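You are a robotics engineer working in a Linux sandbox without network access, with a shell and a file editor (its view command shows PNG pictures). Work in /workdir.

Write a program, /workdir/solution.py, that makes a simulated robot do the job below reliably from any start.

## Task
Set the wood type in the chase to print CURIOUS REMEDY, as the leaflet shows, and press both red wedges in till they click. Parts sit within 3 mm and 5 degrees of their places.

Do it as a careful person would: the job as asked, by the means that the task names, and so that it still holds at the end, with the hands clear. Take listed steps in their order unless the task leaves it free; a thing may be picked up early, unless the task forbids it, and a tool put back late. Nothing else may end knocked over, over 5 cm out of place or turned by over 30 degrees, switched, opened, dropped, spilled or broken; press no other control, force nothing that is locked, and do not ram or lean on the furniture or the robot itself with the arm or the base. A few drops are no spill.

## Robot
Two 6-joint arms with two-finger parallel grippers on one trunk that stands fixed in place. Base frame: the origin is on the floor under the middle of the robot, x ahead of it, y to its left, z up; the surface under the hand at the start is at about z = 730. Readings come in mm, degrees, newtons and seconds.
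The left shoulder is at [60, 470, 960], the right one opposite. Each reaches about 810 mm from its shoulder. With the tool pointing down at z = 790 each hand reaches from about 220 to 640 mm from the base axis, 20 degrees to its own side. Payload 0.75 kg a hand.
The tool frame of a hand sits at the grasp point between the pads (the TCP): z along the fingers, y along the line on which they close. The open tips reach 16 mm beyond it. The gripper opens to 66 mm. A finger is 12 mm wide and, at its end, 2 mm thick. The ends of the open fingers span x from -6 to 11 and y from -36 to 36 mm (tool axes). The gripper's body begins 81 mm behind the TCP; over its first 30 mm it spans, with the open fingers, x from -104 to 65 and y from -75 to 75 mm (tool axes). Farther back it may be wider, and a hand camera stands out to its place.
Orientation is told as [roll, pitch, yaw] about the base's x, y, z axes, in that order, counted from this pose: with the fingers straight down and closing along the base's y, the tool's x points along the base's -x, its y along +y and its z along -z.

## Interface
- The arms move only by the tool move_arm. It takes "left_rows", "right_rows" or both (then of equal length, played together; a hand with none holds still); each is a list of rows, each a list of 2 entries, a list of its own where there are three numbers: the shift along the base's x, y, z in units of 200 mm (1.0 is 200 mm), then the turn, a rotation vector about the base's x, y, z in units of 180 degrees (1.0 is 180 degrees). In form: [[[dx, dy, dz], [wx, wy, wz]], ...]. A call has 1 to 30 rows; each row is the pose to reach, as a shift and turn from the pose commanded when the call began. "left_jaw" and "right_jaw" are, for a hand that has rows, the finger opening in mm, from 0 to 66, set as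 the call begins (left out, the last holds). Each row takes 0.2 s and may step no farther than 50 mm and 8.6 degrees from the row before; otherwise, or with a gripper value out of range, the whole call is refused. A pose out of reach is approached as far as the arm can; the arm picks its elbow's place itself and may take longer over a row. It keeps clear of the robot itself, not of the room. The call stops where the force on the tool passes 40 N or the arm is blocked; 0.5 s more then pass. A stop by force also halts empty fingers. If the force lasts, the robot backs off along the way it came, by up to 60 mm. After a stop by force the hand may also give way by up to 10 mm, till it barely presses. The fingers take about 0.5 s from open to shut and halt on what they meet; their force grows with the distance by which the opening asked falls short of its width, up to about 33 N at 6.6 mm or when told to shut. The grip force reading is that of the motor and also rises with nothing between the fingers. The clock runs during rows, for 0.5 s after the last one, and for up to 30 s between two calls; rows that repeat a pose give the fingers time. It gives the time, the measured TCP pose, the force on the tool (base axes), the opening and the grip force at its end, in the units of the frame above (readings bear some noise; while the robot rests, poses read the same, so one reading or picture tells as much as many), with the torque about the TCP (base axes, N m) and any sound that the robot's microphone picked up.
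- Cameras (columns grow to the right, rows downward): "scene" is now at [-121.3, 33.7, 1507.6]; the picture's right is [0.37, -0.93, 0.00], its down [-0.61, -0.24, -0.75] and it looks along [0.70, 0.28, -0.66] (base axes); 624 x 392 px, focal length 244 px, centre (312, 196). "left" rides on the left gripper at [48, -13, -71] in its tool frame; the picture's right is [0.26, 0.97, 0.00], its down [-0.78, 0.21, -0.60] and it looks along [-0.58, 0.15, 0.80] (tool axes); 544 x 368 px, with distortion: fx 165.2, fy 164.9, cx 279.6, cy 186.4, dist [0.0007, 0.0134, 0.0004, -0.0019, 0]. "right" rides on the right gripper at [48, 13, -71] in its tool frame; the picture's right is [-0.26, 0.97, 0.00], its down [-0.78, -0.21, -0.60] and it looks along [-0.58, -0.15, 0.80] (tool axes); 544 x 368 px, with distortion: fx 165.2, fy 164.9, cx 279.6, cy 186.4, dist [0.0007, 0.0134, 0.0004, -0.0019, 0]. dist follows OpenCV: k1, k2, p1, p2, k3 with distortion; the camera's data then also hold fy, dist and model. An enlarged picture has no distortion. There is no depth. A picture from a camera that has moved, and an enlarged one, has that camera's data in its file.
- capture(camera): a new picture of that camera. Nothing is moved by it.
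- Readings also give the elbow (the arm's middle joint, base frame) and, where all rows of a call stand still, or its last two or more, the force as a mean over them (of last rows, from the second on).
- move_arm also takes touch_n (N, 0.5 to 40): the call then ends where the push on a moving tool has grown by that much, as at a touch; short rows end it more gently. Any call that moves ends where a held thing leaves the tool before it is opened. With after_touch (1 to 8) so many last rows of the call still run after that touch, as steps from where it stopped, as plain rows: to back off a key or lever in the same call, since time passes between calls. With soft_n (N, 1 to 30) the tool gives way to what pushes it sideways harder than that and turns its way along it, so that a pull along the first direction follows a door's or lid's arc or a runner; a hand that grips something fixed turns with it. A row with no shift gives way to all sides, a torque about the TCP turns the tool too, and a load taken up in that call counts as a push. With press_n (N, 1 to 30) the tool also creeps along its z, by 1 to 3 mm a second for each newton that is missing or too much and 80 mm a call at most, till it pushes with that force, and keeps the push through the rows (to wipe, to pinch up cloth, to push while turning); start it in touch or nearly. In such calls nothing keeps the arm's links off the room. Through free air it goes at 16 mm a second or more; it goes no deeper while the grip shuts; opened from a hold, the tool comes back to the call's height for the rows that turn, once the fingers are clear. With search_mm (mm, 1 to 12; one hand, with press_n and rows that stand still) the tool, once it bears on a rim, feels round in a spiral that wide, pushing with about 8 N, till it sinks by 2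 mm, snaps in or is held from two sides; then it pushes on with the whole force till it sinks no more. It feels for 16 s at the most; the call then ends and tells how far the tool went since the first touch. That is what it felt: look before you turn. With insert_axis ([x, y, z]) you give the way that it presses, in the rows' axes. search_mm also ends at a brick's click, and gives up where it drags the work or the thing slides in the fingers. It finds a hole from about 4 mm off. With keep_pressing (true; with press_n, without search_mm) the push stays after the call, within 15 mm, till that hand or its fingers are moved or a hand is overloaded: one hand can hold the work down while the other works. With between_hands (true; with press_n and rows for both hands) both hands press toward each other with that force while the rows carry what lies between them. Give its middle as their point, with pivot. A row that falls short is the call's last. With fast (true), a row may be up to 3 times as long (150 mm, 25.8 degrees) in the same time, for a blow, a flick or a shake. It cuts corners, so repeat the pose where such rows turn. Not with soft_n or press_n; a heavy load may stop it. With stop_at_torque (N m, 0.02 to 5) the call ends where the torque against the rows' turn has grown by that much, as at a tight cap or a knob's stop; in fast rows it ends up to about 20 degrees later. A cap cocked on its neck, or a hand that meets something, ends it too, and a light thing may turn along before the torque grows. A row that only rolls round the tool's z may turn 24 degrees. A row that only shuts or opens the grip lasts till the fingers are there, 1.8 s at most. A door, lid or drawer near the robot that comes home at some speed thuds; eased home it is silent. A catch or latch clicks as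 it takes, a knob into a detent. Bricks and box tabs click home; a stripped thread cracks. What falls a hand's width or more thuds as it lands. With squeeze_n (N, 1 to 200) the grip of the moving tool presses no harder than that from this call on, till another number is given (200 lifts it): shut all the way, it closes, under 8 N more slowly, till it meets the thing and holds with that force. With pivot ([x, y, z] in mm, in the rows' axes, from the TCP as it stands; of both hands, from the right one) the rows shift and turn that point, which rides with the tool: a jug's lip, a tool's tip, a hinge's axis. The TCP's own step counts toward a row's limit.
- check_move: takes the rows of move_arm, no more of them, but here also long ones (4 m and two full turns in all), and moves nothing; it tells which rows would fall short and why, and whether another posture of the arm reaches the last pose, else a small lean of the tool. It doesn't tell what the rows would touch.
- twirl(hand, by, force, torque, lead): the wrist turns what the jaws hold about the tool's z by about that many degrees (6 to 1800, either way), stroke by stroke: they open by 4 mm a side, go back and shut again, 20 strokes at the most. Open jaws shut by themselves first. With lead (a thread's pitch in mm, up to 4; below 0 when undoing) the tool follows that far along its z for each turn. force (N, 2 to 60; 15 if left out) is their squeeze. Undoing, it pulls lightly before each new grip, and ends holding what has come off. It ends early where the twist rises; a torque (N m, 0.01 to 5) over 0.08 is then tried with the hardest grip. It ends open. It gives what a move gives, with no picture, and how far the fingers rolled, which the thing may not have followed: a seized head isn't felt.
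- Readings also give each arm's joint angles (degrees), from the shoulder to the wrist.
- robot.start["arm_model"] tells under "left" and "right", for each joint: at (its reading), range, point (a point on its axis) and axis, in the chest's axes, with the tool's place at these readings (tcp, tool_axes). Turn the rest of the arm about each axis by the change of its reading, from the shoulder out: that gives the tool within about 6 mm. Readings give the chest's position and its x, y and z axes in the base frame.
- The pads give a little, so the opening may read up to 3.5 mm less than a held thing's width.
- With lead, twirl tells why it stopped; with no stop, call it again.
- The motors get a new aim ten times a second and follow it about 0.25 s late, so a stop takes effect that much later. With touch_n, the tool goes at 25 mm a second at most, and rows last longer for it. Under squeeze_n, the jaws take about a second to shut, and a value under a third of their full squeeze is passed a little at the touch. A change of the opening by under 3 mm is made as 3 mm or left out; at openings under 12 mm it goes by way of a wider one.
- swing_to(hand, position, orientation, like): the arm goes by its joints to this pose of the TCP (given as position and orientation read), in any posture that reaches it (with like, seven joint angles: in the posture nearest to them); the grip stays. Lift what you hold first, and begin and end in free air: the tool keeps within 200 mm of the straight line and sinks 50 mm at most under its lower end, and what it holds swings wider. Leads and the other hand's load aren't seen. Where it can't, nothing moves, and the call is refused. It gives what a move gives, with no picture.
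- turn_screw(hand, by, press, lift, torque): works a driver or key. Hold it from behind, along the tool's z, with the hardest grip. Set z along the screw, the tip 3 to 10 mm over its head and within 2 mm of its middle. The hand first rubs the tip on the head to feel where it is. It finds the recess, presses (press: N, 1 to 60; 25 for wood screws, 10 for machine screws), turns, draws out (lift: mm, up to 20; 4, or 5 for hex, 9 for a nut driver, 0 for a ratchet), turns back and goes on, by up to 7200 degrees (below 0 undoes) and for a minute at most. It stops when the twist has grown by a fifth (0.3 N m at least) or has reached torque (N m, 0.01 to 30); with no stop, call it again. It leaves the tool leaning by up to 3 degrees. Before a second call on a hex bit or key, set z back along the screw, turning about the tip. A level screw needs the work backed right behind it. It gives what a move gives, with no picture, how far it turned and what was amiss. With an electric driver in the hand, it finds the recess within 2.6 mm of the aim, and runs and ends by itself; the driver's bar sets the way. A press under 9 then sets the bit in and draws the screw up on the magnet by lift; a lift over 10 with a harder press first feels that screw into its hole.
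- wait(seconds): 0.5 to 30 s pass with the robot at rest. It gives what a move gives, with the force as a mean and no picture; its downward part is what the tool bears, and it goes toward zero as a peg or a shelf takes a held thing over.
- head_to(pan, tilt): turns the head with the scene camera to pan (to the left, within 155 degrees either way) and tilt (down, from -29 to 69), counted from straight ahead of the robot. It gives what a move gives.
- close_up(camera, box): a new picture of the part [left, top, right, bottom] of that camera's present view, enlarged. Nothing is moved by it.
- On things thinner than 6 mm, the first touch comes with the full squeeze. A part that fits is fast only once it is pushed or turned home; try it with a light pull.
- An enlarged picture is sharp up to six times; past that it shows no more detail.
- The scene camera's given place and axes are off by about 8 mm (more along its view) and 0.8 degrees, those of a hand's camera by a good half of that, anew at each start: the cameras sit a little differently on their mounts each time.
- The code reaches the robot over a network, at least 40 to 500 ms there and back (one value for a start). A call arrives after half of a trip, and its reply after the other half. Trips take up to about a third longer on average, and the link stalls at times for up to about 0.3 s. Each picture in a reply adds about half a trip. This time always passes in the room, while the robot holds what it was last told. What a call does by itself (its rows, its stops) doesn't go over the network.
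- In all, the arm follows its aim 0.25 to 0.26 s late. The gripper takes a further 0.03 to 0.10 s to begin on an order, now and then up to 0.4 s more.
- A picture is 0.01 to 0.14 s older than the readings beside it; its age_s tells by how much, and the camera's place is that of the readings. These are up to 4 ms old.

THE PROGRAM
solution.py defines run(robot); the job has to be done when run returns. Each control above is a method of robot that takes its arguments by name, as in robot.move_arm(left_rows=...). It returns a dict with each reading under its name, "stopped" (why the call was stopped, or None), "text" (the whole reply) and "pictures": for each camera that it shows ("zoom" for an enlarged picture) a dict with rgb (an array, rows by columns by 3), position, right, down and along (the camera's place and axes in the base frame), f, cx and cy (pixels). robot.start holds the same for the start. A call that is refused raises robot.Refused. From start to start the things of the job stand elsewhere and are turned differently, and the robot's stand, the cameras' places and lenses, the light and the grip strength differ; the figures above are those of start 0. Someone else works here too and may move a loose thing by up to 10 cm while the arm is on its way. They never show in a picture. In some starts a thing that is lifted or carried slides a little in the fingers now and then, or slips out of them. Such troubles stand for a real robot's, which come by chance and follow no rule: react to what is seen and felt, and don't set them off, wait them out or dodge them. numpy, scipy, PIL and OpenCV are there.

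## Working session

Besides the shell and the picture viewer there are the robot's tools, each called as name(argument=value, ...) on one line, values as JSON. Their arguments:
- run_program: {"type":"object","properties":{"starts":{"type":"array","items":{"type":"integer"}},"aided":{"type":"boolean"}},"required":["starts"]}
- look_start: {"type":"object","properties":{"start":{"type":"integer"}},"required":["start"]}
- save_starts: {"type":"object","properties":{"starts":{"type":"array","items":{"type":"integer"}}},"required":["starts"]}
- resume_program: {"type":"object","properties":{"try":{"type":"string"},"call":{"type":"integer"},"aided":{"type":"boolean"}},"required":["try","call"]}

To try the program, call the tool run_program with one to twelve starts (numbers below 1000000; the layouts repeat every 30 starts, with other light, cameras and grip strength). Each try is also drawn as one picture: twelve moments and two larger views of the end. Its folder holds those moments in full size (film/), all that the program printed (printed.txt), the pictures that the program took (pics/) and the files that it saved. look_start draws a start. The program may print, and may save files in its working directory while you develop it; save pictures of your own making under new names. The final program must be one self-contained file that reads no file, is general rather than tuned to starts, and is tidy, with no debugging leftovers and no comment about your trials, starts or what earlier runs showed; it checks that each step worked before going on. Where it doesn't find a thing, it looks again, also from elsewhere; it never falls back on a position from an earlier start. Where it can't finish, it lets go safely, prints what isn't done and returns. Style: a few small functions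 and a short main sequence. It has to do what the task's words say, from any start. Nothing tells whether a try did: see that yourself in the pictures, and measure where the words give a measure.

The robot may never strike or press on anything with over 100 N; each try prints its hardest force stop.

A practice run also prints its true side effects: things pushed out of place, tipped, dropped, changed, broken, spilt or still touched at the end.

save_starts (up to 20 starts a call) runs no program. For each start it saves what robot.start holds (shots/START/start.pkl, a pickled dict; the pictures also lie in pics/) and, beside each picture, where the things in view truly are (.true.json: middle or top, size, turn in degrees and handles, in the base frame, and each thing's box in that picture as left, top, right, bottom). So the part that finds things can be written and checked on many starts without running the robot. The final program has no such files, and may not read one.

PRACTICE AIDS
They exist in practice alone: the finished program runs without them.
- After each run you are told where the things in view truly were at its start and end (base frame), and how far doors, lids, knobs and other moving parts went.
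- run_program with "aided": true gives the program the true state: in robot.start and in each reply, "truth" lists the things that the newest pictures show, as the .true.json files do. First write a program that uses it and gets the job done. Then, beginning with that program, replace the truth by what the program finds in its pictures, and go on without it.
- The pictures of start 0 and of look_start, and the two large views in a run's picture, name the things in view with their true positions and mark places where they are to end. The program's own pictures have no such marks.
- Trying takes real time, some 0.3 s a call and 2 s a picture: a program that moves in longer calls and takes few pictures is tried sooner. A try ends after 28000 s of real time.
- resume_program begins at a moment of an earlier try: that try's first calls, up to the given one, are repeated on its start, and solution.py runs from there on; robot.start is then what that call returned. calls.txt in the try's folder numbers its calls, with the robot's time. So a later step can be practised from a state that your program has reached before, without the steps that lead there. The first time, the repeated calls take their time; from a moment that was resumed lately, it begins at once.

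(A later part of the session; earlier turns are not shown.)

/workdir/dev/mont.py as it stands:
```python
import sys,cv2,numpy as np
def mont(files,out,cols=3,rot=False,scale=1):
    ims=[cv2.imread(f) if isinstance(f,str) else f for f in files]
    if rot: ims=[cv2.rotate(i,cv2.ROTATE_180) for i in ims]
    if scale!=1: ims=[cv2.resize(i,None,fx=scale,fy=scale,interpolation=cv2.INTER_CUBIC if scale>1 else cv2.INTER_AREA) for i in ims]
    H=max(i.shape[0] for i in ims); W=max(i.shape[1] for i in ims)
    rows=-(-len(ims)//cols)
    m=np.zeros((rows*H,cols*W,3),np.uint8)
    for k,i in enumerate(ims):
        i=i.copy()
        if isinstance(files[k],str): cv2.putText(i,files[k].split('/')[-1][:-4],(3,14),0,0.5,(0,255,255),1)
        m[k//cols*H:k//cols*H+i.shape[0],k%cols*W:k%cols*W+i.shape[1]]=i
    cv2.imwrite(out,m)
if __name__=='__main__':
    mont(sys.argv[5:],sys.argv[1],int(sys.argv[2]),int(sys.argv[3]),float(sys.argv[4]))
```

```bash
cd /workdir && cat src/20_vision.py
```

```text
# ---------------------------------------------------------------- seeing

def slack(*sigmas):
    """The covariance of a nudge: how far a thing may lie from where it is thought to be."""
    return np.diag(np.square(sigmas, dtype=float))


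FIXED = slack(0.01, 0.01, 0.01, 0.01, 0.01, 0.01)
KNOWN = slack(0.7, 0.7, 0.02, 0.02, 0.02, 2)
ROUGH = slack(2, 2, 0.02, 0.02, 0.02, 4)
VAGUE = slack(4, 4, 0.02, 0.02, 0.02, 12)
HUE_FIRST = np.eye(3) - 0.6 / 3  # plays down brightness, which shadows change


class Thing:
    """A shape at a pose. A fit tells how many edge points show and what share of them agrees."""

    def __init__(self, name, T, slack=KNOWN, shape=None):
        self.name, self.T, self.slack, self.shape = name, T, slack, shape or SHAPES[name]
        self.shown = self.agrees = 0

    @property
    def middle(self):
        return apply(self.T, (0, 0, self.shape.size[2] / 2))

    @property
    def convincing(self):
        return self.shown > 20 and self.agrees > (0.66 if self.shape.loops else 0.5)


class View:
    """A picture without distortion and its camera's pose T, whose slack a fit narrows."""

    def __init__(self, image, f, centre, T):
        self.image, self.f, self.centre, self.T = image, f, np.array(centre), T
        self.slack = self.fitted = FIXED
        self.hidden = np.zeros(image.shape[:2], np.uint8)

    def project(self, points):
        local = (points - self.T[:3, 3]) @ self.T[:3, :3]
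        return self.centre + self.f * local[..., :2] / np.maximum(local[..., 2:], 1e-3)

    def rays(self, pixels):
        rays = np.c_[(pixels - self.centre) / self.f, np.ones(len(pixels))] @ self.T[:3, :3].T
        return rays / norm(rays, axis=1, keepdims=True)

    def pixels(self):
        return np.indices(self.hidden.shape)[::-1].reshape(2, -1).T

    def shows(self, pixels):
        """Which of the pixels lie in the picture, and not on a finger."""
        inside = ((pixels > 4) & (pixels < np.subtract(self.hidden.shape[::-1], 5))).all(1)
        inside[inside] = self.hidden[tuple(pixels[inside].astype(int).T[::-1])] == 0
        return inside

    def cover(self, mask, points, margin):
        outline = cv2.convexHull(self.project(points).clip(-3e4, 3e4).astype(np.int32))
        cv2.fillConvexPoly(mask, outline, 1)
        cv2.polylines(mask, [outline], True, 1, int(2 * margin))

    def overhead(self, centre, span, grain):
        """The picture as if the camera looked straight down, at grain mm a pixel about centre."""
        half = int(span / grain)
        top = View(np.zeros((2 * half + 1, 2 * half + 1)), (self.T[2, 3] - centre[2]) / grain,
                   (0, 0), pose(self.T[:3, 3], np.diag([1, -1, -1])))
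        top.centre = half - top.project(centre)
        source = self.project(self.T[:3, 3] + top.rays(top.pixels())).astype(np.float32)
        blur = 0.3 * grain * self.f / norm(centre - self.T[:3, 3])
        top.image = cv2.remap(cv2.GaussianBlur(self.image, (0, 0), blur),
                              source.reshape(*top.hidden.shape, 2), None, cv2.INTER_LINEAR,
                              borderValue=BOARD)
        return top


def view_of(picture):
    rgb, f, centre = picture["rgb"], picture["f"], np.array([picture["cx"], picture["cy"]])
    if "dist" in picture:
        lens = [np.array([[f, 0, centre[0]], [0, fy, centre[1]], [0, 0, 1]])
                for fy in (picture["fy"], f)]
        rgb = cv2.undistort(rgb, lens[0], np.array(picture["dist"]), None, lens[1])
    axes = np.transpose([picture["right"], picture["down"], picture["along"]])
    return View(rgb.astype(np.float32), f, centre - 0.5,
                pose(picture["position"], Rotation.from_matrix(axes).as_matrix()))


def cast(things, eye, rays):
    """For each ray, the distance to the first thing that it meets and the colour there."""
    depth, colours = np.full(len(rays), 1e5), np.tile(np.array(BOARD, float), (len(rays), 1))
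    for thing in things:
        miss = norm(np.cross(rays, thing.middle - eye), axis=1)
        near = np.flatnonzero(miss < thing.shape.radius + 1)
        origin, local = apply(inv(thing.T), eye), rays[near] @ thing.T[:3, :3]
        for planes, colour in thing.shape.solids if len(near) else ():
            slope = planes[:, :3] @ local.T + 1e-9
            reach = -(planes[:, :3] @ origin + planes[:, 3])[:, None] / slope
            entries = np.where(slope < 0, reach, -1e5)
            entry, leave = entries.max(0), np.where(slope > 0, reach, 1e5).min(0)
            hit = (0 < entry) & (entry < leave) & (entry < depth[near])
            faces = entries[:, hit].argmax(0)
            light = 0.55 + 0.45 * (planes[faces, :3] @ thing.T[2, :3]).clip(-0.3, 1)
            grazed = (slope[faces, hit] > -0.2) & (light < 0.8)  # such a side looks grey
            depth[near[hit]] = entry[hit]
            colours[near[hit]] = light[:, None] * np.where(grazed[:, None], BOARD, colour)
    return depth, colours


def visible_edges(view, things, others=()):
    """Edge points that should show: owner, own place, normal in the picture, colours beside."""
    eye, parts = view.T[:3, 3], []
    for k, thing in enumerate(things):
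        own, tangents, inked = thing.shape.points.copy(), thing.shape.tangents, thing.shape.inked
        turned_away = np.cross(tangents, apply(inv(thing.T), eye) - own)[:, 2] > 0
        own[inked & turned_away, 2] += RELIEF
        parts.append((np.full(len(own), k), own, apply(thing.T, own),
                      tangents @ thing.T[:3, :3].T, inked))
    owner, own, points, tangents, inked = map(np.concatenate, zip(*parts))
    pixels = view.project(points)
    strides = view.project(points + tangents) - pixels
    evenly = norm(strides, axis=1) > 3.5 * (0.618 * np.arange(len(points)) % 1) + 0.1
    evenly &= view.shows(pixels)
    owner, own, points, inked, pixels, strides = [
        c[evenly] for c in (owner, own, points, inked, pixels, strides)]
    normals = strides[:, ::-1] * (-1, 1) / norm(strides, axis=1, keepdims=True)
    rays = view.rays(np.vstack([pixels, pixels - 1.5 * normals, pixels + 1.5 * normals]))
    depth, colours = cast([*things, *others], eye, rays)
    _, before, after = colours.reshape(3, -1, 3)
    before[inked] = INK
    clear = depth[:len(points)] > norm(points - eye, axis=1) - 0.5
    clear &= (norm(np.log(after / before), axis=1) > 0.3) & (norm(after - before, axis=1) > 25)
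    return [c[clear] for c in (owner, own, pixels, normals, before, after)]


def find_edges(view, pixels, normals, before, after, reach):
    """Places along each normal, and how much each looks like the expected change of colour."""
    steps = np.arange(-reach - 3, reach + 3.1, 0.5)
    lines = pixels[:, None] + steps[:, None] * normals[:, None]
    aside = normals[:, None, ::-1] * (-1, 1)
    profile = sum(cv2.remap(view.image, (lines + k * aside).astype(np.float32), None,
                            cv2.INTER_LINEAR, borderMode=cv2.BORDER_REPLICATE)
                  for k in (-1, 0, 1)) / 3
    contrast = (after - before) @ HUE_FIRST @ HUE_FIRST
    slope = gaussian_filter1d(np.einsum("nmc,nc->nm", profile, contrast), 1.6, order=1)
    left, mid, right = slope[:, 4:-6], slope[:, 5:-5], slope[:, 6:-4]
    rows, columns = peaks = np.nonzero((mid > left) & (mid >= right) & (mid > 0))
    change = np.diff(np.log(profile[rows, [columns + 1, columns + 9]] + 20), axis=0)[0] @ HUE_FIRST
    wanted = (np.log((after + 20) / (before + 20)) @ HUE_FIRST)[rows]
    doubt = 0.8 * wanted.std(1)  # the more the hues differ, the less the brightness matters
    wanted += (change - wanted).mean(1).clip(-doubt, doubt)[:, None]
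    size = norm(wanted, axis=1)
    along = (change * wanted).sum(1) / size
    alike = along > np.maximum(0.25 * size, 0.7 * norm(change, axis=1))
    places, scores = np.zeros(mid.shape), np.zeros(mid.shape)
    places[peaks] = steps[columns + 5] + (left - right)[peaks] / (left - 2 * mid + right)[peaks] / 4
    scores[peaks] = alike * np.minimum(along / size, 1) ** 2
    return places, scores


def linearise(view, things, owner, own, normals):
    """Pixels and depths of edge points, and how a nudge of camera or things moves them across."""
    frames = np.array([thing.T for thing in things])[owner]
    levers = np.einsum("nij,nj->ni", frames[:, :3, :3], own)
    sights = levers + frames[:, :3, 3] - view.T[:3, 3]
    local = sights @ view.T[:3, :3]
    pull = np.c_[normals, -(normals * local[:, :2]).sum(1) / local[:, 2]]
    pull = view.f / local[:, 2:] * pull @ view.T[:3, :3].T
    slopes = np.zeros((len(owner), 1 + len(things), 6))
    slopes[:, 0] = -np.c_[pull, np.cross(sights, pull) / 100]
    slopes[np.arange(len(owner)), owner + 1] = np.c_[pull, np.cross(levers, pull) / 100]
    return view.project(sights + view.T[:3, 3]), local[:, 2], slopes.reshape(len(owner), -1)


def fit(view, things, others=(), tries=1, enough=0.68):
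    """Moves the camera and the things, within their slack, till their edges match the picture.

    The others only stand in the way. While the match is poor, it tries again from other poses.
    Returns the share of the edge points that agree.
    """
    movers = [view, *things]
    starts, covariance = [m.T for m in movers], block_diag(*[m.slack for m in movers])
    prior, results = inv(covariance), []

    def place(step):
        for mover, start, part in zip(movers, starts, step.reshape(-1, 6)):
            mover.T = nudge(start, part)

    def descend(step, bolds):
        place(step)
        for bold in bolds:
            owner, own, pixels, normals, before, after = visible_edges(view, things, others)
            if len(owner) < 10:
                return 0, 0 * step, prior, np.zeros((2, len(things)))
            slopes = linearise(view, things, owner, own, normals)[2]
            reach = np.hypot(2, bold * np.sqrt((slopes @ covariance * slopes).sum(1))).clip(0, 60)
            places, scores = find_edges(view, pixels, normals, before, after, int(reach.max()) + 1)
            for narrow in (0.45, 0.35, 0.27, 0.2):
                now, depth, slopes = linearise(view, things, owner, own, normals)
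                misses = places - ((now - pixels) * normals).sum(1)[:, None]
                scale = np.maximum(0.5, narrow * reach)
                odds = scores / (4 + (misses / scale[:, None]) ** 2)
                best = np.arange(len(owner)), odds.argmax(1)
                trust = scores[best] * odds[best] / (odds.sum(1) + 3e-4)
                weighted = slopes.T * trust / (8 * (scale ** 2 + misses[best] ** 2))
                normal = weighted @ slopes + prior
                step = step + np.linalg.solve(normal, weighted @ misses[best] - prior @ step)
                place(step)
        agree = (scores[best] > 0) & (abs(misses[best]) < np.maximum(0.7, 0.3 * view.f / depth))
        outline = np.ptp(after / before, axis=1) > 0.001  # not just a change of shade
        counts = [np.bincount(owner[c], minlength=len(things)) for c in (outline, outline & agree)]
        return agree[outline].mean() if outline.any() else 0, step, normal, np.array(counts)

    draws = np.random.default_rng(0).multivariate_normal(np.zeros(len(prior)), covariance, tries)
    draws[0] = draws[:, 6 + 6 * (view.slack is FIXED):] = 0
    for draw in draws:
        results.append(descend(draw, (3, 2.2, 1.5, 1, 0.6, 0.3, 0.1, 0)))
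        if results[-1][0] > enough:
            break
    share, step, normal, counts = max(results, key=lambda result: result[0])
    place(step)
    view.fitted = inv(normal)[:6, :6]
    for thing, shown, agreeing in zip(things, *counts):
        thing.shown, thing.agrees = shown, agreeing / max(shown, 1)
    return share


def template(view, thing):
    """The thing and a narrow margin as the view would show them, less their mean colour."""
    depth, colours = cast([thing], view.T[:3, 3], view.rays(view.pixels()))
    image = colours.reshape(*view.hidden.shape, 3).astype(np.float32)
    if thing.shape.loops and apply(inv(thing.T), view.T[:3, 3])[2] > BODY:
        face = [(16 * view.project(apply(thing.T @ shift(z=RELIEF / 2), loop))).astype(np.int32)
                for loop in thing.shape.loops]
        cv2.fillPoly(image, face, INK, cv2.LINE_8, 4)
    mask = cv2.dilate((depth < 1e5).reshape(view.hidden.shape).astype(np.uint8), np.ones((5, 5)))
    image = cv2.GaussianBlur(image, (0, 0), 0.6)
    return (image - image[mask > 0].mean(0)) * mask[..., None]


def best_guess(view, name, place, span):
    """The score and the pose at which the named thing looks most like the picture near place."""
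    shape = SHAPES[name]
    grain, centre = max(1.25, shape.radius / 40), place + (0, 0, shape.size[2] / 2)
    whole = view.overhead(centre, shape.radius + 3 + span, grain)
    frame = view.overhead(centre, shape.radius + 3, grain)
    guesses = []
    for yaw in np.arange(0, 180 if name in SYMMETRIC else 360, 140 * grain / shape.radius):
        T = pose(place) @ turn(z=yaw)
        scores = cv2.matchTemplate(whole.image, template(frame, Thing(name, T)),
                                   cv2.TM_CCOEFF_NORMED)
        _, score, _, spot = cv2.minMaxLoc(scores)
        x, y = grain * (np.array(spot) - len(scores) // 2)
        guesses.append((score, name, shift(x, -y) @ T))
    return max(guesses, key=lambda guess: guess[0])


def identify(view, names, place, span, others):
    """The one of the named things that stands near place, or None."""
    guesses = sorted((best_guess(view, name, place, span) for name in names),
                     key=lambda guess: -guess[0])
    tried = []
    for _, name, T in guesses[:3]:
        for flip in (0,) if name in SYMMETRIC else (0, 180):
            thing = Thing(name, T @ turn(z=flip), VAGUE / 4)
            if view.shows(view.project(apply(thing.T, thing.shape.corners))).all():
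                fit(view, [thing], others)
                tried.append(thing)
    best = max(tried, key=lambda thing: thing.agrees, default=None)
    return best if best and best.convincing else None


def warm_spots(view, known, height):
    """Place and half extent of each patch of wood or red that no known thing accounts for."""
    red, _, blue = cv2.split(cv2.GaussianBlur(view.image, (0, 0), 1))
    warm = ((red - blue > 0.17 * (red + blue)) & (red > 45)).astype(np.uint8)
    covered = view.hidden.copy()
    for thing in known:
        view.cover(covered, apply(thing.T, thing.shape.corners), 2)
    warm = cv2.morphologyEx(warm & ~covered, cv2.MORPH_CLOSE, np.ones((7, 7)))
    warm = cv2.morphologyEx(warm, cv2.MORPH_OPEN, np.ones((9, 9)))
    spots = []
    for outline in cv2.findContours(warm, cv2.RETR_EXTERNAL, cv2.CHAIN_APPROX_NONE)[0]:
        rays = view.rays(outline[:, 0])
        if rays[:, 2].max() < -0.3:
            points = view.T[:3, 3] + rays * (height - view.T[2, 3]) / rays[:, 2:]
            spots.append(((points.min(0) + points.max(0)) / 2, np.ptp(points, axis=0).max() / 2))
    return [(place, span) for place, span in spots if 16 < span < 160]
```

```bash
cd /workdir && cat src/30_arm.py src/40_bench.py
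```

```text
# ---------------------------------------------------------------- the arms

DOWN = turn(y=180)  # the tool with its fingers straight down
TIP = shift(4.7, 0, 15.8)  # the point between the ends of the fingers, from the TCP
SPAN = 605.9  # from shoulder to wrist with the elbow straight
HAND = 215.6  # from wrist to finger ends
STIFFNESS = np.array([1.5, 3.0, 3.0, 0.3, 0.5, 0.2])  # of the joints, N m a degree
Stop = namedtuple("Stop", "T pace force", defaults=(25, (0, 0, 0)))  # pace is in mm a row
NEAR = [80, 0, 480, 270]  # the part of a hand's picture that shows the work


def finger(gap, side, body=False):
    """Corners of a finger's end or, generously, of its body; the origin is between the ends."""
    sections = ([(-26, 17, 5, 25, -53), (-35, 22, 6, 30, -68)] if body else
                [(-5, 5, -0.1, 1.6, 0), (-23.4, 14.8, 4.9, 24.7, -51.6)])
    return np.vstack([box((x0, x1), side * (gap / 2 + np.array([y0, y1])), (z,))
                      for x0, x1, y0, y1, z in sections])


class Arm:
    """One arm: its model, the errors of that model, and moves that allow for its soft joints."""

    def __init__(self, robot, side):
        self.robot, self.side = robot, side
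        start, used = robot.start, [0, 1, 3, 4, 5, 6]
        model = start["arm_model"][side]
        chest = pose(start["chest position"], np.transpose(start["chest axes"]))
        self.points = apply(chest, model["point"])[used]
        axes = np.array(model["axis"])[used] @ chest[:3, :3].T
        self.axes = axes / norm(axes, axis=1, keepdims=True)
        self.limits = (np.array(model["range"])[used] + (0.5, -0.5)).T
        self.q = self.zero = np.array(model["at"])[used]
        axes = Rotation.from_matrix(np.transpose(model["tool_axes"])).as_matrix()
        self.rest = chest @ pose(model["tcp"], axes)
        self.read(start)
        self.told_mount = inv(self.forward(self.q)[0]) @ view_of(start["pictures"][side]).T
        self.mount = inv(TIP) @ self.told_mount
        # Errors of the arm's foot (a nudge), of its joints (degrees) and of its hand (a nudge).
        self.errors = np.zeros(18)
        self.covariance = np.diag(np.repeat([15, 2, 2, 2, 1.5, 1], 3) ** 2.0)
        self.aim, self.parked = None, False
        self.held = self.grip = None

    def forward(self, q):
        """The TCP's pose as read at joint angles q, and its nudge for a degree of each joint."""
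        T, axes, points = np.eye(4), [], []
        spins = Rotation.from_rotvec(self.axes * (q - self.zero)[:, None], degrees=True)
        for axis, point, spin in zip(self.axes, self.points, spins.as_matrix()):
            axes.append(T[:3, :3] @ axis)
            points.append(apply(T, point))
            T = T @ pose(point - spin @ point, spin)
        T = T @ self.rest
        return T, np.radians(np.c_[np.cross(axes, T[:3, 3] - points), 100 * np.array(axes)].T)

    def inverse(self, T, q):
        """The joint angles near q at which the TCP reads T, or None."""
        for _ in range(60):
            now, slopes = self.forward(q)
            error = between(now, T)
            if norm(error) < 0.002:
                return np.r_[q[:5], (q[5] + 180) % 360 - 180]
            step = np.linalg.solve(slopes.T @ slopes + 0.001 * np.eye(6), slopes.T @ error)
            q = q + step / max(1, abs(step).max() / 25)
            q[2] = max(q[2], 15)
        return None

    def frames(self, errors):
        shoulder = pose(self.points[1])
        return nudge(shoulder, errors[:6]) @ inv(shoulder), TIP @ nudge(np.eye(4), errors[12:])

    def tips(self, q, errors=None):
        """Where the finger ends truly are at joint readings q."""
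        errors = self.errors if errors is None else errors
        foot, hand = self.frames(errors)
        return foot @ self.forward(q + errors[6:12])[0] @ hand

    def solve(self, T):
        """The joint readings that put the finger ends at T, or None."""
        foot, hand = self.frames(self.errors)
        T = inv(foot) @ T @ inv(hand)
        bearings = [np.arctan2(*(p - self.points[0])[1::-1]) for p in (T[:3, 3], self.points[4])]
        waist = self.zero[0] + self.axes[0, 2] * np.degrees(bearings[0] - bearings[1])
        seed = np.array([waist, 30, 80, 0, 70, 0])
        spin = Rotation.from_matrix(self.forward(seed)[0][:3, :3].T @ T[:3, :3]).as_quat()
        seed[5] = np.degrees(2 * np.arctan2(spin[2], spin[3])) * self.axes[5] @ self.rest[:3, 2]
        q = self.inverse(T, seed)
        if q is None:
            return None
        q = q - self.errors[6:12]
        within = (q > self.limits[0]).all() and (q < self.limits[1]).all()
        return q if within and q[2] > 24 and q[4] > 12 else None

    @property
    def T(self):
        return self.tips(self.q)

    def read(self, reply):
        angles = Rotation.from_euler("xyz", reply[f"{self.side}_orientation"], degrees=True)
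        told = pose(reply[f"{self.side}_position"], angles.as_matrix()) @ DOWN
        joints = np.delete(reply[f"{self.side}_joint angles"], 2)
        q = self.inverse(told, joints)
        self.q, self.gap = joints if q is None else q, reply[f"{self.side}_finger_gap"]
        self.said = reply["text"]

    def swing(self, T):
        """Goes through free air to the pose T as read. The robot's aim is known from then on."""
        angles = Rotation.from_matrix((T @ DOWN)[:3, :3]).as_euler("xyz", degrees=True)
        reply = self.robot.swing_to(hand=self.side, position=T[:3, 3].tolist(),
                                    orientation=angles.tolist())
        self.read(reply)
        self.aim = None if reply["stopped"] else self.inverse(T, self.q)

    def lead(self, q, way, force):
        """How far the aim must lie beyond q against weight, friction and a force on the tool."""
        T, slopes = self.forward(q)
        sag = norm((T[:3, 3] - self.points[1])[:2]) / 420
        friction = np.array([0.17, 0.3 + 0.47 * sag, 0.22, 0.14, 0.18, 0.14])
        wrench = np.r_[force, np.cross(T[:3, :3] @ TIP[:3, 3], force) / 100]
        torques = np.degrees(wrench @ slopes) / 1000
        return friction * way - (0, sag, 0.33, 0, 0, 0) + torques / STIFFNESS

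    def send(self, aims, jaw=None):
        """Plays these joint aims, with more between them where a step is too long for a row."""
        rows = [self.aim]
        for aim in np.clip(aims, *self.limits):
            step = between(self.forward(rows[-1])[0], self.forward(aim)[0])
            count = int(max(norm(step[:3]) / 45, norm(step[3:]) / 13.5)) + 1
            rows += list(np.linspace(rows[-1], aim, count + 1)[1:])
        for first in range(1, len(rows), 22):
            start, part = self.forward(self.aim)[0], rows[first:first + 22]
            steps = [between(start, self.forward(aim)[0]) for aim in part]
            order = {f"{self.side}_rows": [[(step[:3] / 200).tolist(),
                                            (step[3:] / 100 / np.pi).tolist()] for step in steps]}
            if jaw is not None:
                order[f"{self.side}_jaw"] = float(np.clip(jaw, 0, 66))
            reply = self.robot.move_arm(**order)
            self.read(reply)
            self.aim, self.parked = part[-1], False
            if reply["stopped"]:
                self.aim = None
                raise Mishap(f"the {self.side} arm was stopped: {reply['stopped']}")

    def move(self, *stops, jaw=None, pause=0):
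        """Sets the jaws, waits some rows, and takes the finger ends through the stops."""
        aims, start, pushing = [self.aim] * pause, self.q, np.zeros(3)
        for T, pace, force in stops:
            goal, here, last = self.solve(T), self.tips(start), start
            if goal is None:
                raise Mishap(f"the {self.side} arm cannot reach {T[:3, 3].round()}")
            count = int(max(norm(between(here, T)[:3]) / pace, abs(goal - start).max() / 5)) + 2
            for share in np.sin(np.linspace(0, np.pi / 2, count + 1)[1:]) ** 2:
                q = start + share * (goal - start)
                dip = max(0, min(T[2, 3], here[2, 3]) - self.tips(q)[2, 3])
                q[1] += dip / self.forward(q)[1][2, 1]
                way = np.clip((q - last) * count ** 2 / 0.3, -1, 1)
                aims.append(q + self.lead(q, way, pushing + share * (force - pushing)))
                last = q
            start, pushing = goal, np.array(force)
        self.send(aims, jaw)

    def settle(self, T, within):
        """Corrects the pose in free air till it is within so many mm of T along x, y and z."""
        goal, bias = self.solve(T), 0
        for attempt in range(4):
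            if (abs(between(self.T, T)[:3]) < np.multiply(within, 1 + 0.2 * attempt)).all():
                break
            bias = np.clip(bias + 0.3 * (goal - self.q), -0.5, 0.5)
            way = np.clip((goal - self.q) / 0.12, -1, 1)
            self.send([goal + bias + self.lead(goal, way, (0, 0, 0))])

    def snap(self, part):
        """An enlarged picture from the hand, with the fingers marked as in the way."""
        view = view_of(self.robot.close_up(camera=self.side, box=part)["pictures"]["zoom"])
        q = self.inverse(view.T @ inv(self.told_mount), self.q)
        self.q = self.q if q is None else q
        view.T = self.T @ self.mount
        for side, body in itertools.product((-1, 1), (False, True)):
            view.cover(view.hidden, apply(self.T, finger(self.gap, side, body)), 3)
        return view

    def find_fingers(self):
        """Measures where the camera sits from how the ends of the open fingers appear."""
        view = self.snap([170, 100, 390, 249])
        view.hidden[:], view.T, view.slack = 0, self.mount, slack(5, 5, 5, 0.5, 0.5, 0.5)
        fingers = Shape([(finger(self.gap, side), BLACK) for side in (-1, 1)])
        share = fit(view, [Thing("fingers", np.eye(4), FIXED, fingers)], tries=20, enough=0.8)
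        if share > 0.7:
            self.mount = view.T
        return share

    def play(self):
        """The slack of the held part: it can slide between the pads, but hardly across them."""
        T = self.T
        spread = block_diag(T[:3, :3], T[:3, :3])
        spread[:3, 3:] = np.cross(T[:3, :3].T, self.held.T[:3, 3] - T[:3, 3]).T / 100
        return spread @ slack(2.5, 0.6, 2.5, 1.5, 5, 1.5) @ spread.T

    def camera_slopes(self):
        here = self.T @ self.mount
        return np.transpose([between(here, self.tips(self.q, self.errors + step) @ self.mount)
                             for step in 0.01 * np.eye(18)]) / 0.01

    def learn(self, view):
        """Corrects the arm's model by a fitted view, as a Kalman filter does."""
        gain = self.covariance @ self.camera_slopes().T @ inv(view.slack)
        for _ in range(3):
            self.errors = self.errors + gain @ between(self.T @ self.mount, view.T)
        self.covariance -= gain @ (view.slack - view.fitted) @ gain.T
        self.covariance += np.diag(np.repeat([0.25, 0.03, 0.04, 0.08, 0.1, 0.05], 3) ** 2)


# ---------------------------------------------------------------- keeping track of the parts

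ZONE = np.array([530.0, 0, TABLE + 10])  # the middle of the strip that the hands can reach


class Bench:
    """The robot and what it knows: the chase, the parts set in it and the loose ones."""

    def __init__(self, robot):
        self.robot = robot
        self.arms = [Arm(robot, "left"), Arm(robot, "right")]
        self.chase = self.head = self.outline = None
        self.loose, self.set = [], []

    @property
    def level(self):
        return self.chase.T[2, 3]

    @property
    def things(self):
        return [self.chase, *self.set, *self.loose]

    def missing(self):
        names = ["bar", *ROWS[1], *ROWS[-1], "wedge", "wedge"]
        for thing in self.set + self.loose:
            names.remove(thing.name)
        return names

    def park(self, arm):
        """Takes a hand up and aside, clear of the work and of the head's view."""
        home = shift(290, 580 * np.sign(arm.points[1, 1]), 1000) @ DOWN
        if arm.aim is None:
            arm.swing(shift(z=max(0, 930 - arm.T[2, 3])) @ arm.forward(arm.q)[0])
        if not arm.parked:
            rise = [Stop(shift(z=800 - arm.T[2, 3]) @ arm.T)] if arm.T[2, 3] < 790 else []
            arm.move(*rise, Stop(home, 40))
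        arm.parked = True

    def head_view(self, place, zoom=5):
        """An enlarged picture of that place from the head."""
        size = np.array(self.head.hidden.shape[::-1])
        middle = np.clip(self.head.project(place), size / zoom / 2, size - size / zoom / 2)
        part = np.r_[middle - size / zoom / 2, middle + size / zoom / 2].round().astype(int)
        view = view_of(self.robot.close_up(camera="scene", box=part.tolist())["pictures"]["zoom"])
        view.T = self.head.T
        return view

    def find_chase(self):
        """Finds the chase, which from then on fixes the head's pose and the board's level."""
        for pan in (0, 30, -30):
            self.robot.head_to(pan=pan, tilt=45)
            self.head = view_of(self.robot.capture(camera="scene")["pictures"]["scene"])
            rough = best_guess(self.head, "chase", ZONE, 450)[2][:3, 3]
            view = self.head_view(rough)
            chase = Thing("chase", best_guess(view, "chase", rough, 15)[2],
                          slack(5, 5, 4, 0.01, 0.01, 5))
            view.slack = slack(8, 8, 8, 1.4, 1.4, 1.4)
            if fit(view, [chase], tries=4) > 0.5:
                self.chase, self.head.T, chase.slack = chase, view.T, FIXED
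                return
        raise Mishap("the chase was not found")

    def add_strays(self, views):
        """Looks in the views for the parts that are missing, at the likeliest spots first."""
        spots = [(view, *spot) for view in views
                 for spot in warm_spots(view, self.set + self.loose, self.level + 12)]
        for view, place, span in sorted(spots, key=lambda s: min(abs(s[2] - 26), abs(s[2] - 110))):
            place[2] = self.level
            for _ in range(1 + int(span / 35)):
                names = set(self.missing())
                if span < 35 and any(norm((t.middle - place)[:2]) < 12 for t in self.loose):
                    break
                thing = (identify(view, names & {"bar"} if span > 70 else (), place, 40, self.things)
                         or identify(view, names - {"bar"}, place, span - 10, self.things))
                if not thing or any(norm(thing.middle - t.middle) < 12 for t in self.loose):
                    break
                thing.slack = ROUGH
                self.loose.append(thing)

    def survey(self):
        """Checks with the head camera that the loose parts are in place, and finds the others."""
        for arm in self.arms:
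            self.park(arm)
        views = [self.head_view(ZONE + (0, y, 0)) for y in range(-480, 481, 240)]
        for thing in list(self.loose):
            view = min(views, key=lambda v: norm(v.project(thing.middle) - v.pixels().mean(0)))
            trial = Thing(thing.name, thing.T, ROUGH)
            fit(view, [trial], [t for t in self.things if t is not thing])
            if not trial.convincing:
                self.loose.remove(thing)
        self.add_strays(views)
        if self.outline is None:
            corners = np.vstack([apply(thing.T, thing.shape.corners) for thing in self.things])
            self.outline = ConvexHull(corners[:, :2]).equations

    def look(self, arm):
        """Takes a picture from the hand, and corrects by it the arm, the parts and the grip."""
        view, slopes = arm.snap(NEAR), arm.camera_slopes()
        view.slack = slopes @ arm.covariance @ slopes.T
        held = [arm.held] if arm.held else []
        standing = {thing: thing.T for thing in self.things if thing is not arm.held}
        for thing in held:
            thing.T = arm.T @ inv(arm.grip)
        share = fit(view, list(standing), held, tries=16)
        for thing, T in standing.items():
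            if share < 0.35 or thing.shown < 25 or thing.agrees < 0.45:
                thing.T = T
            elif thing is not self.chase:
                thing.slack = KNOWN
        if share < 0.35:
            raise Mishap(f"the {arm.side} hand's picture does not fit")
        arm.learn(view)
        return view

    def check_grip(self, arm):
        """Looks from the hand, and measures how the held part sits between the fingers."""
        view, thing = self.look(arm), arm.held
        view.T, view.slack, thing.T = arm.T @ arm.mount, FIXED, arm.T @ inv(arm.grip)
        thing.slack = arm.play()
        if fit(view, [thing], [t for t in self.things if t is not thing], tries=12) < 0.35:
            raise Mishap(f"the {thing.name} is not between the fingers")
        arm.grip = inv(thing.T) @ arm.T
```

```bash
cd /workdir && cat src/50_plan.py src/60_job.py src/90_dev.py; cat dev/lib.py; cat dev/show.py
```

```text
# ---------------------------------------------------------------- choosing grips and routes

DEPTH = 5.5  # how far the finger ends reach below a part's top
HOVER = 45.0  # how far parts are lifted
Leg = namedtuple("Leg", "cost thing arm grip width opening goal last")


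class Grips:
    """Ways to hold a part: poses of the finger ends in its frame, with their widths and costs."""

    def __init__(self, name):
        size, rows, bar = SHAPES[name].size, [], name == "bar"
        body = np.vstack([box((-22, 22), (-75, -40, 0, 40, 75), (-94,)),
                          box((45, 62), (-25, 25), (-87,)), box((-109, -60), (-30, 30), (-100,))])
        for yaw, along, lean, roll in itertools.product(
                (90, -90) if bar else (90, -90, 0, 180), (45, 95) if bar else (0,),
                range(-25, 46, 5), range(-15 if bar else -20, 16 if bar else 21, 5)):
            width = size[0] if abs(yaw) == 90 else size[1]
            opening = width + (16 if roll == 0 else 12)
            depth = DEPTH + width / 2 * np.tan(np.radians(abs(roll))) + max(0, abs(lean) - 25) / 8
            T = (shift(0, -along * np.sign(yaw), size[2] - depth - 3 * bar)
                 @ turn(z=yaw) @ turn(x=roll) @ turn(y=-lean) @ DOWN)
            shell = np.vstack([body, finger_shell(opening)])
            T[2, 3] += max(0, 0.2 - apply(T, shell)[:, 2].min())
            plain = abs(yaw) == 90 and along < 50
            cost = (lean / 25) ** 2 + (roll / 8) ** 2 + (not plain) + 0.3 * (lean < 0)
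            if T[2, 3] < size[2] - 4:
                rows.append((T, width, opening, apply(T, shell), cost,
                             plain and roll == 0 and -20 <= lean <= 30))
        (self.poses, self.widths, self.openings, self.shells, self.costs,
         self.for_setting) = map(np.array, zip(*rows))


def finger_shell(gap):
    """Points on the outside of the open fingers."""
    ends = np.array([finger(gap, side).reshape(2, 4, 3) for side in (-1, 1)])
    return np.vstack([(1 - s) * ends[:, 0] + s * ends[:, 1] for s in (0, 0.15, 0.3, 0.5, 1)]
                     ).reshape(-1, 3)


def relief_map(bench, leave_out):
    """A function that gives the height of whatever stands at or beside points of the bench."""
    heights = np.full((600, 1000), bench.level, np.float32)
    for thing in sorted(bench.things, key=lambda thing: thing.middle[2]):
        if thing is not leave_out:
            corners = apply(thing.T, thing.shape.corners)
            outline = cv2.convexHull((corners[:, 1::-1] / 2 + (500, 0)).round().astype(np.int32))
            cv2.fillConvexPoly(heights, outline, corners[:, 2].max() + RELIEF + 3)
    heights = cv2.dilate(heights, np.ones((5, 5)))
    return lambda points: heights[(points[..., 0] / 2 + 0.5).astype(int).clip(0, 599),
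                                  (points[..., 1] / 2 + 500.5).astype(int).clip(0, 999)]


def grip_costs(bench, grips, T, height=None):
    """For each arm and grip, how awkward it is with the part at T; infinite if it cannot be."""
    tools, costs = T @ grips.poses, []
    for arm in bench.arms:
        foot, _ = arm.frames(arm.errors)
        wrists = tools[:, :3, 3] - HAND * tools[:, :3, 2] - apply(foot, arm.points[1])
        bend = np.degrees(np.arccos(np.minimum(norm(wrists, axis=1) / SPAN, 1)))
        rise = bend + np.degrees(np.arcsin(wrists[:, 2] / norm(wrists, axis=1))) + arm.errors[7]
        spare = np.minimum(bend - 9, rise - 10.5)
        costs.append(np.where(spare > 0, np.maximum(0, 8 - spare) ** 2 / 16, np.inf))
    costs = np.array(costs)
    if height:
        usable = np.flatnonzero(np.isfinite(costs).any(0))
        points = apply(T, grips.shells[usable])
        costs[:, usable[(points[..., 2] < height(points)).any(1)]] = np.inf
    return costs


def free_spots(bench, thing, height):
    """Poses among the parts, on the bare board, at which this part can be put down."""
    size = thing.shape.size / 2 + 8
    footprint = box(np.linspace(-size[0], size[0], 7), np.linspace(-size[1], size[1], 9), (0,))
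    for x, y, yaw in itertools.product(range(300, 700, 20), range(-400, 600, 25), range(0, 360, 45)):
        if (bench.outline @ (x, y, 1)).max() < -5:
            T = shift(x, y, bench.level) @ turn(z=yaw)
            if height(apply(T, footprint)).max() < bench.level + 1:
                yield T


def route(bench, thing, seat):
    """The next leg of a part's best way to its seat: cost, arm, grip, width, opening and goal."""
    grips, height = Grips(thing.name), relief_map(bench, thing)
    seats = [seat, seat @ turn(z=180)] if thing.name in SYMMETRIC else [seat]
    start = grip_costs(bench, grips, thing.T, height) + grips.costs
    finish = [np.where(grips.for_setting, grip_costs(bench, grips, T), np.inf) for T in seats]
    goals, costs = seats, np.array(finish)
    if (start + costs).min() > 5:
        spots = list(free_spots(bench, thing, height))
        there = np.array([grip_costs(bench, grips, T, height) for T in spots])
        there = there.reshape(-1, *start.shape)
        for _ in range(2):
            rest = 3 + (there + grips.costs + costs.min(0)).min((1, 2))
            goals, costs = seats + spots, np.r_[finish, there + rest[:, None, None]]
    spins = np.array([abs(between(thing.T, goal)[5]) for goal in goals])
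    total = start + costs + (spins * (thing.shape.size[1] / 1500) ** 2)[:, None, None]
    for index in np.argsort(total, axis=None)[:300]:
        g, a, k = np.unravel_index(index, total.shape)
        ends = [shift(z=z) @ T @ grips.poses[k] for T in (thing.T, goals[g]) for z in (0, HOVER)]
        if total[g, a, k] < np.inf and all(bench.arms[a].solve(T) is not None for T in ends):
            return Leg(total[g, a, k], thing, bench.arms[a], grips.poses[k], grips.widths[k],
                       grips.openings[k], goals[g], g < len(seats))
    return None


# ---------------------------------------------------------------- handling the parts

def note(*words):
    pass


def pick(bench, leg):
    """Looks at the part from above, grips it and lifts it."""
    arm, thing = leg.arm, leg.thing
    for _ in range(3):
        arm.move(Stop(shift(z=HOVER) @ thing.T @ leg.grip, 35), jaw=leg.opening)
        bench.look(arm)
        note("find", thing.name, int(thing.shown), thing.agrees)
        if thing.agrees < 0.45:
            raise Mishap(f"the {thing.name} is not where it was")
        grasp = thing.T @ leg.grip
        if norm(between(arm.T, shift(z=HOVER) @ grasp)[:3]) < 7:
            break
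    arm.move(Stop(shift(z=14) @ grasp, 12), Stop(grasp, 4))
    note("down", between(grasp, arm.T))
    if between(grasp, arm.T)[2] > 5:
        raise Mishap(f"the fingers did not get down beside the {thing.name}")
    arm.settle(grasp, (3, 3, 1.5))
    grip = inv(thing.T) @ arm.T
    across = np.round(grip[:3, 1])
    spin = 100 * np.cross(grip[:3, 1], across) * leg.last
    arm.held, arm.grip = thing, nudge(grip, np.r_[-across * (across @ grip[:3, 3]), spin])
    arm.move(Stop(shift(z=HOVER) @ arm.T, 10), jaw=0, pause=4)
    note("lifted", arm.gap, between(leg.grip, arm.grip))
    if not -5 < arm.gap - leg.width < 6:
        raise Mishap(f"the fingers do not hold the {thing.name}")


def carry(arm, *stops):
    """Takes the held part through the stops."""
    arm.move(*[stop._replace(T=stop.T @ arm.grip) for stop in stops])


def let_go(arm):
    arm.held.T, arm.held = arm.T @ inv(arm.grip), None
    arm.move(Stop(shift(z=10) @ arm.T, 4), Stop(shift(z=HOVER) @ arm.T, 14),
             jaw=arm.gap + 13, pause=3)


def put_down(bench, leg):
    """Puts the held part on the board, for the other hand or for another grip."""
    arm, thing = leg.arm, leg.thing
    carry(arm, Stop(shift(z=HOVER) @ leg.goal))
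    bench.look(arm)
    carry(arm, Stop(shift(z=10) @ leg.goal, 12), Stop(shift(z=-1) @ leg.goal, 3, (0, 0, -1.5)))
    note("put", between(leg.goal, arm.T @ inv(arm.grip)))
    let_go(arm)
    thing.T, thing.slack = pose((*thing.T[:2, 3], bench.level), leg.goal[:3, :3]), VAGUE
    bench.look(arm)
    note("stands", between(leg.goal, thing.T), thing.agrees)
    thing.slack = ROUGH


def way_in(leg, seat, side):
    """Stops that rest a part on the rim, one edge low, and slide it till it drops into its seat."""
    flip = inv(seat) @ leg.goal

    def stop(x, y, z, pace, force=(0, 0, 0), tilt=0, yaw=0):
        T = seat @ shift(side * x, y, z) @ turn(y=-side * tilt) @ turn(z=yaw) @ flip
        return Stop(T, pace, seat[:3, :3] @ np.multiply(force, (side, 1, 1)))

    if leg.thing.name == "bar":
        end = np.sign(leg.grip[1, 3] * flip[1, 1])
        return [stop(4.5, -3.2 * end, 39, 25, tilt=8), stop(4.5, -3.2 * end, 18, 6, tilt=8),
                stop(4.5, -3.2 * end, 8, 3, (0, 0, -3), 8),
                stop(4.5, end, 7.5, 1.5, (0, 3 * end, -3), 8),
                stop(-1, 0, 7, 1.2, (-3, 1.5 * end, -3), 8), stop(0, 0, -1, 2, (0, 0, -4))]
    room = 1.5 if leg.thing.name == "wedge" else 6
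    return [stop(5, room, 39, 25, tilt=3), stop(5, room, 28, 8, tilt=3),
            stop(5, room, 8, 4, (0, 0, -1), 3), stop(-1.5, room, 6, 1.5, (-2, 0, -2), 3),
            stop(0, room, -1, 2.5, (0, 0, -3)), stop(0, -1, -1, 2, (0, -2, -1))]


def seat_part(bench, leg, seat, side):
    """Sets the held part in the chase and lets go once it is down."""
    arm, thing = leg.arm, leg.thing
    hover, near, *inward = way_in(leg, seat, side)

    def off():
        return between(leg.goal, arm.T @ inv(arm.grip))

    for _ in range(4):
        carry(arm, hover)
        bench.check_grip(arm)
        note("grip", between(leg.grip, arm.grip), thing.agrees)
        carry(arm, near)
        if thing.name in ("bar", "wedge"):
            arm.settle(near.T @ arm.grip, (2, 1, 3))
        note("near", off())
        carry(arm, *inward[:-1])
        note("sunk", off())
        carry(arm, inward[-1])
        note("home", off())
        if thing.name == "wedge":
            for force in (4, 8, 12, 16, 20, 25, 30):
                carry(arm, Stop(leg.goal, 3, (0, 0, -force)))
                note("press", force, off(), [l for l in arm.said.splitlines() if "left_wrist_force" in l or "ound" in l or "click" in l])
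                if "click" in arm.said:
                    break
        if off()[2] < 3:
            break
        arm.move(Stop(shift(z=25) @ arm.T, 6))
    else:
        raise Mishap(f"the {thing.name} does not go down into the chase")
    let_go(arm)
    thing.T, thing.slack = leg.goal, slack(1.5, 1.5, 1.5, 3, 3, 3)
    bench.look(arm)
    note("left", between(leg.goal, thing.T), thing.agrees)
    if thing.name == "bar":
        bench.park(arm)
        view = bench.head_view(seat[:3, 3])
        thing.T, thing.slack = leg.goal, slack(2, 2, 3, 4, 5, 4)
        fit(view, [thing], [bench.chase], tries=8, enough=0.85)
        note("head", between(leg.goal, thing.T), thing.agrees)
    thing.T, thing.slack = leg.goal, KNOWN
    bench.loose.remove(thing)
    bench.set.append(thing)


def seats():
    """Each part in the leaflet's order, with its seat in the chase and the side of its row."""
    yield "bar", shift(z=FLOOR), 1
    for side, names in ROWS.items():
        edge = -INNER_Y
        for name in names:
            width = SORTS[name][0]
            yield name, shift(side * ROW_X, edge + width / 2, FLOOR), side
            edge += width
    for side in ROWS:
        yield "wedge", shift(side * ROW_X, INNER_Y - 8.5, FLOOR), side


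def set_part(bench, name, seat, side):
    for _ in range(8):
        legs = [route(bench, thing, seat) for thing in bench.loose if thing.name == name]
        leg = min(filter(None, legs), key=lambda leg: leg.cost, default=None)
        if leg is None:
            raise Mishap(f"no {name} is in reach")
        note("LEG", name, leg.arm.side, leg.cost, leg.thing.T[:3, 3], "->", leg.goal[:3, 3], (leg.thing.T @ leg.grip)[:3, 2])
        for arm in bench.arms:
            if arm is not leg.arm:
                bench.park(arm)
        try:
            pick(bench, leg)
        except Mishap as mishap:
            note("MISHAP", mishap)
            if leg.arm.held:
                raise
            bench.survey()
            continue
        if leg.last:
            return seat_part(bench, leg, seat, side)
        put_down(bench, leg)


def run(robot):
    bench = Bench(robot)
    for arm in bench.arms:
        bench.park(arm)
        note("fingers", arm.find_fingers())
    bench.find_chase()
    bench.survey()
    note("missing", bench.missing())
    todo = list(seats())
    for name, seat, side in todo[:2] + todo[-2:-1]:
        set_part(bench, name, bench.chase.T @ seat, side)




# ================================================================ development only
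import pickle, time, traceback, sys
np.set_printoptions(precision=1, suppress=True, linewidth=200)
LOG, NOTES, BENCH = [], [], []
class Logged:
    def __init__(s, robot): s.robot = robot; s.start = robot.start; s.Refused = robot.Refused; LOG.append(('start', {}, robot.start))
    def __getattr__(s, name):
        def f(**kw):
            r = getattr(s.robot, name)(**kw); LOG.append((name, kw, r)); return r
        return f
def note(*words):
    NOTES.append('%4d ' % (len(LOG) - 1) + ' '.join('%.2f' % w if isinstance(w, float) else str(w) for w in words))
_look, _init, _run = Bench.look, Bench.__init__, run
STATES = []
def _snap(b, tag):
    STATES.append((len(LOG) - 1, tag, [(t.name, t.T, t.shown, t.agrees, t in b.set) for t in b.things if t], [(a.q, a.errors, a.mount, a.gap, a.T) for a in b.arms]))
def look(self, arm, *a, **k):
    try: return _look(self, arm, *a, **k)
    finally: _snap(self, arm.side)
SENDS = []
_send = Arm.send
def send(self, aims, jaw=None):
    q0, a0 = self.q, self.aim
    try: return _send(self, aims, jaw)
    finally: SENDS.append((len(LOG) - 1, self.side, sys._getframe(1).f_code.co_name, q0, a0, np.array(aims), self.q, 0, self.T, self.held and self.held.name, sys._getframe(1).f_locals.get('force')))
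Arm.send = send
def init(self, robot): _init(self, robot); BENCH.append(self)
Bench.look, Bench.__init__ = look, init
def run(robot):
    t0 = time.process_time()
    try: _run(Logged(robot))
    except Exception:
        NOTES.append(traceback.format_exc()); print('CRASH', traceback.format_exc()[-300:])
    _snap(BENCH[0], 'end')
    NOTES.append('cpu %.0f' % (time.process_time() - t0))
    open('notes.txt', 'w').write('\n'.join(NOTES) + '\n')
    pickle.dump((LOG, STATES), open('log.pkl', 'wb')); pickle.dump(SENDS, open('sends.pkl', 'wb'))
import sys,glob,pickle,time
sys.path.insert(0,'/workdir/dev')
for _f in sorted(glob.glob('/workdir/src/[0-8]*.py')): exec(compile(open(_f).read(),_f,'exec'))
from mont import mont
np.set_printoptions(precision=2,suppress=True,linewidth=170)
def draw(view,things,scale=1,reach=2):
    owner,own,px,n,a,b=visible_edges(view,things)
    im=view.image.clip(0,255).astype('u1')[:,:,::-1].copy(); im[view.hidden>0]//=2; im[view.hidden>0,0]+=50
    im=cv2.resize(im,None,fx=scale,fy=scale,interpolation=cv2.INTER_CUBIC)
    if len(px)==0: return im
    pl,sc=find_edges(view,px,n,a,b,reach); k=np.arange(len(px)),(sc/(1+pl**2)).argmax(1); off,ok=pl[k],sc[k]>0
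    for u,o,e in zip(px,ok,abs(off)):
        cv2.circle(im,tuple(np.round(((u+.5)*scale-.5)*16).astype(int)),10,(0,255,0) if o and e<.7 else (0,255,255) if o else (0,0,255),-1,cv2.LINE_AA,4)
    return im
def pic_of(e): return list(e[2]['pictures'].values())[0]
def yaw_of(T): return np.degrees(np.arctan2(T[1,0],T[0,0]))
class Replay:
    class Refused(Exception): pass
    def __init__(s,run):
        s.LOG,s.STATES=pickle.load(open(run+'/log.pkl','rb')); s.start=s.LOG[0][2]; s.i=0
    def __getattr__(s,name):
        def f(**kw):
            s.i+=1
            if s.i>=len(s.LOG) or s.LOG[s.i][0]!=name: raise EOFError((s.i,name))
            return s.LOG[s.i][2]
        return f
def last_run(): return sorted(glob.glob('/workdir/runs/*'))[-1]
exec(open('/workdir/dev/lib.py').read())
# usage: show.py run idx...   overlays of the fitted state on hand pictures
run=sys.argv[1] if '/' in sys.argv[1] else last_run()
LOG,STATES=pickle.load(open(run+'/log.pkl','rb')); ims=[]
S={s[0]:s for s in STATES if s[1]!='end'}
for a in sys.argv[2:]:
    raw=a.endswith('r'); i=int(a.rstrip('r')); v=view_of(pic_of(LOG[i]))
    if i in S and not raw:
        _,side,things,arms=S[i]; q,err,mount,gap,T=arms[side=='right']; v.T=T@mount
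        for s,body in itertools.product((-1,1),(False,True)): v.cover(v.hidden,apply(T,finger(gap,s,body)),3)
        im=draw(v,[Thing(n,T) for n,T,*_ in things]); print(i,[(n,int(sh),round(float(ag),2)) for n,T,sh,ag,_ in things if sh>15],err)
    else: im=v.image.astype('u1')[:,:,::-1].copy()
    cv2.putText(im,a,(3,14),0,.5,(0,255,255),1); ims.append(im)
mont(ims,'/tmp/m.png',min(len(ims),3 if len(ims)>4 else 2))
```

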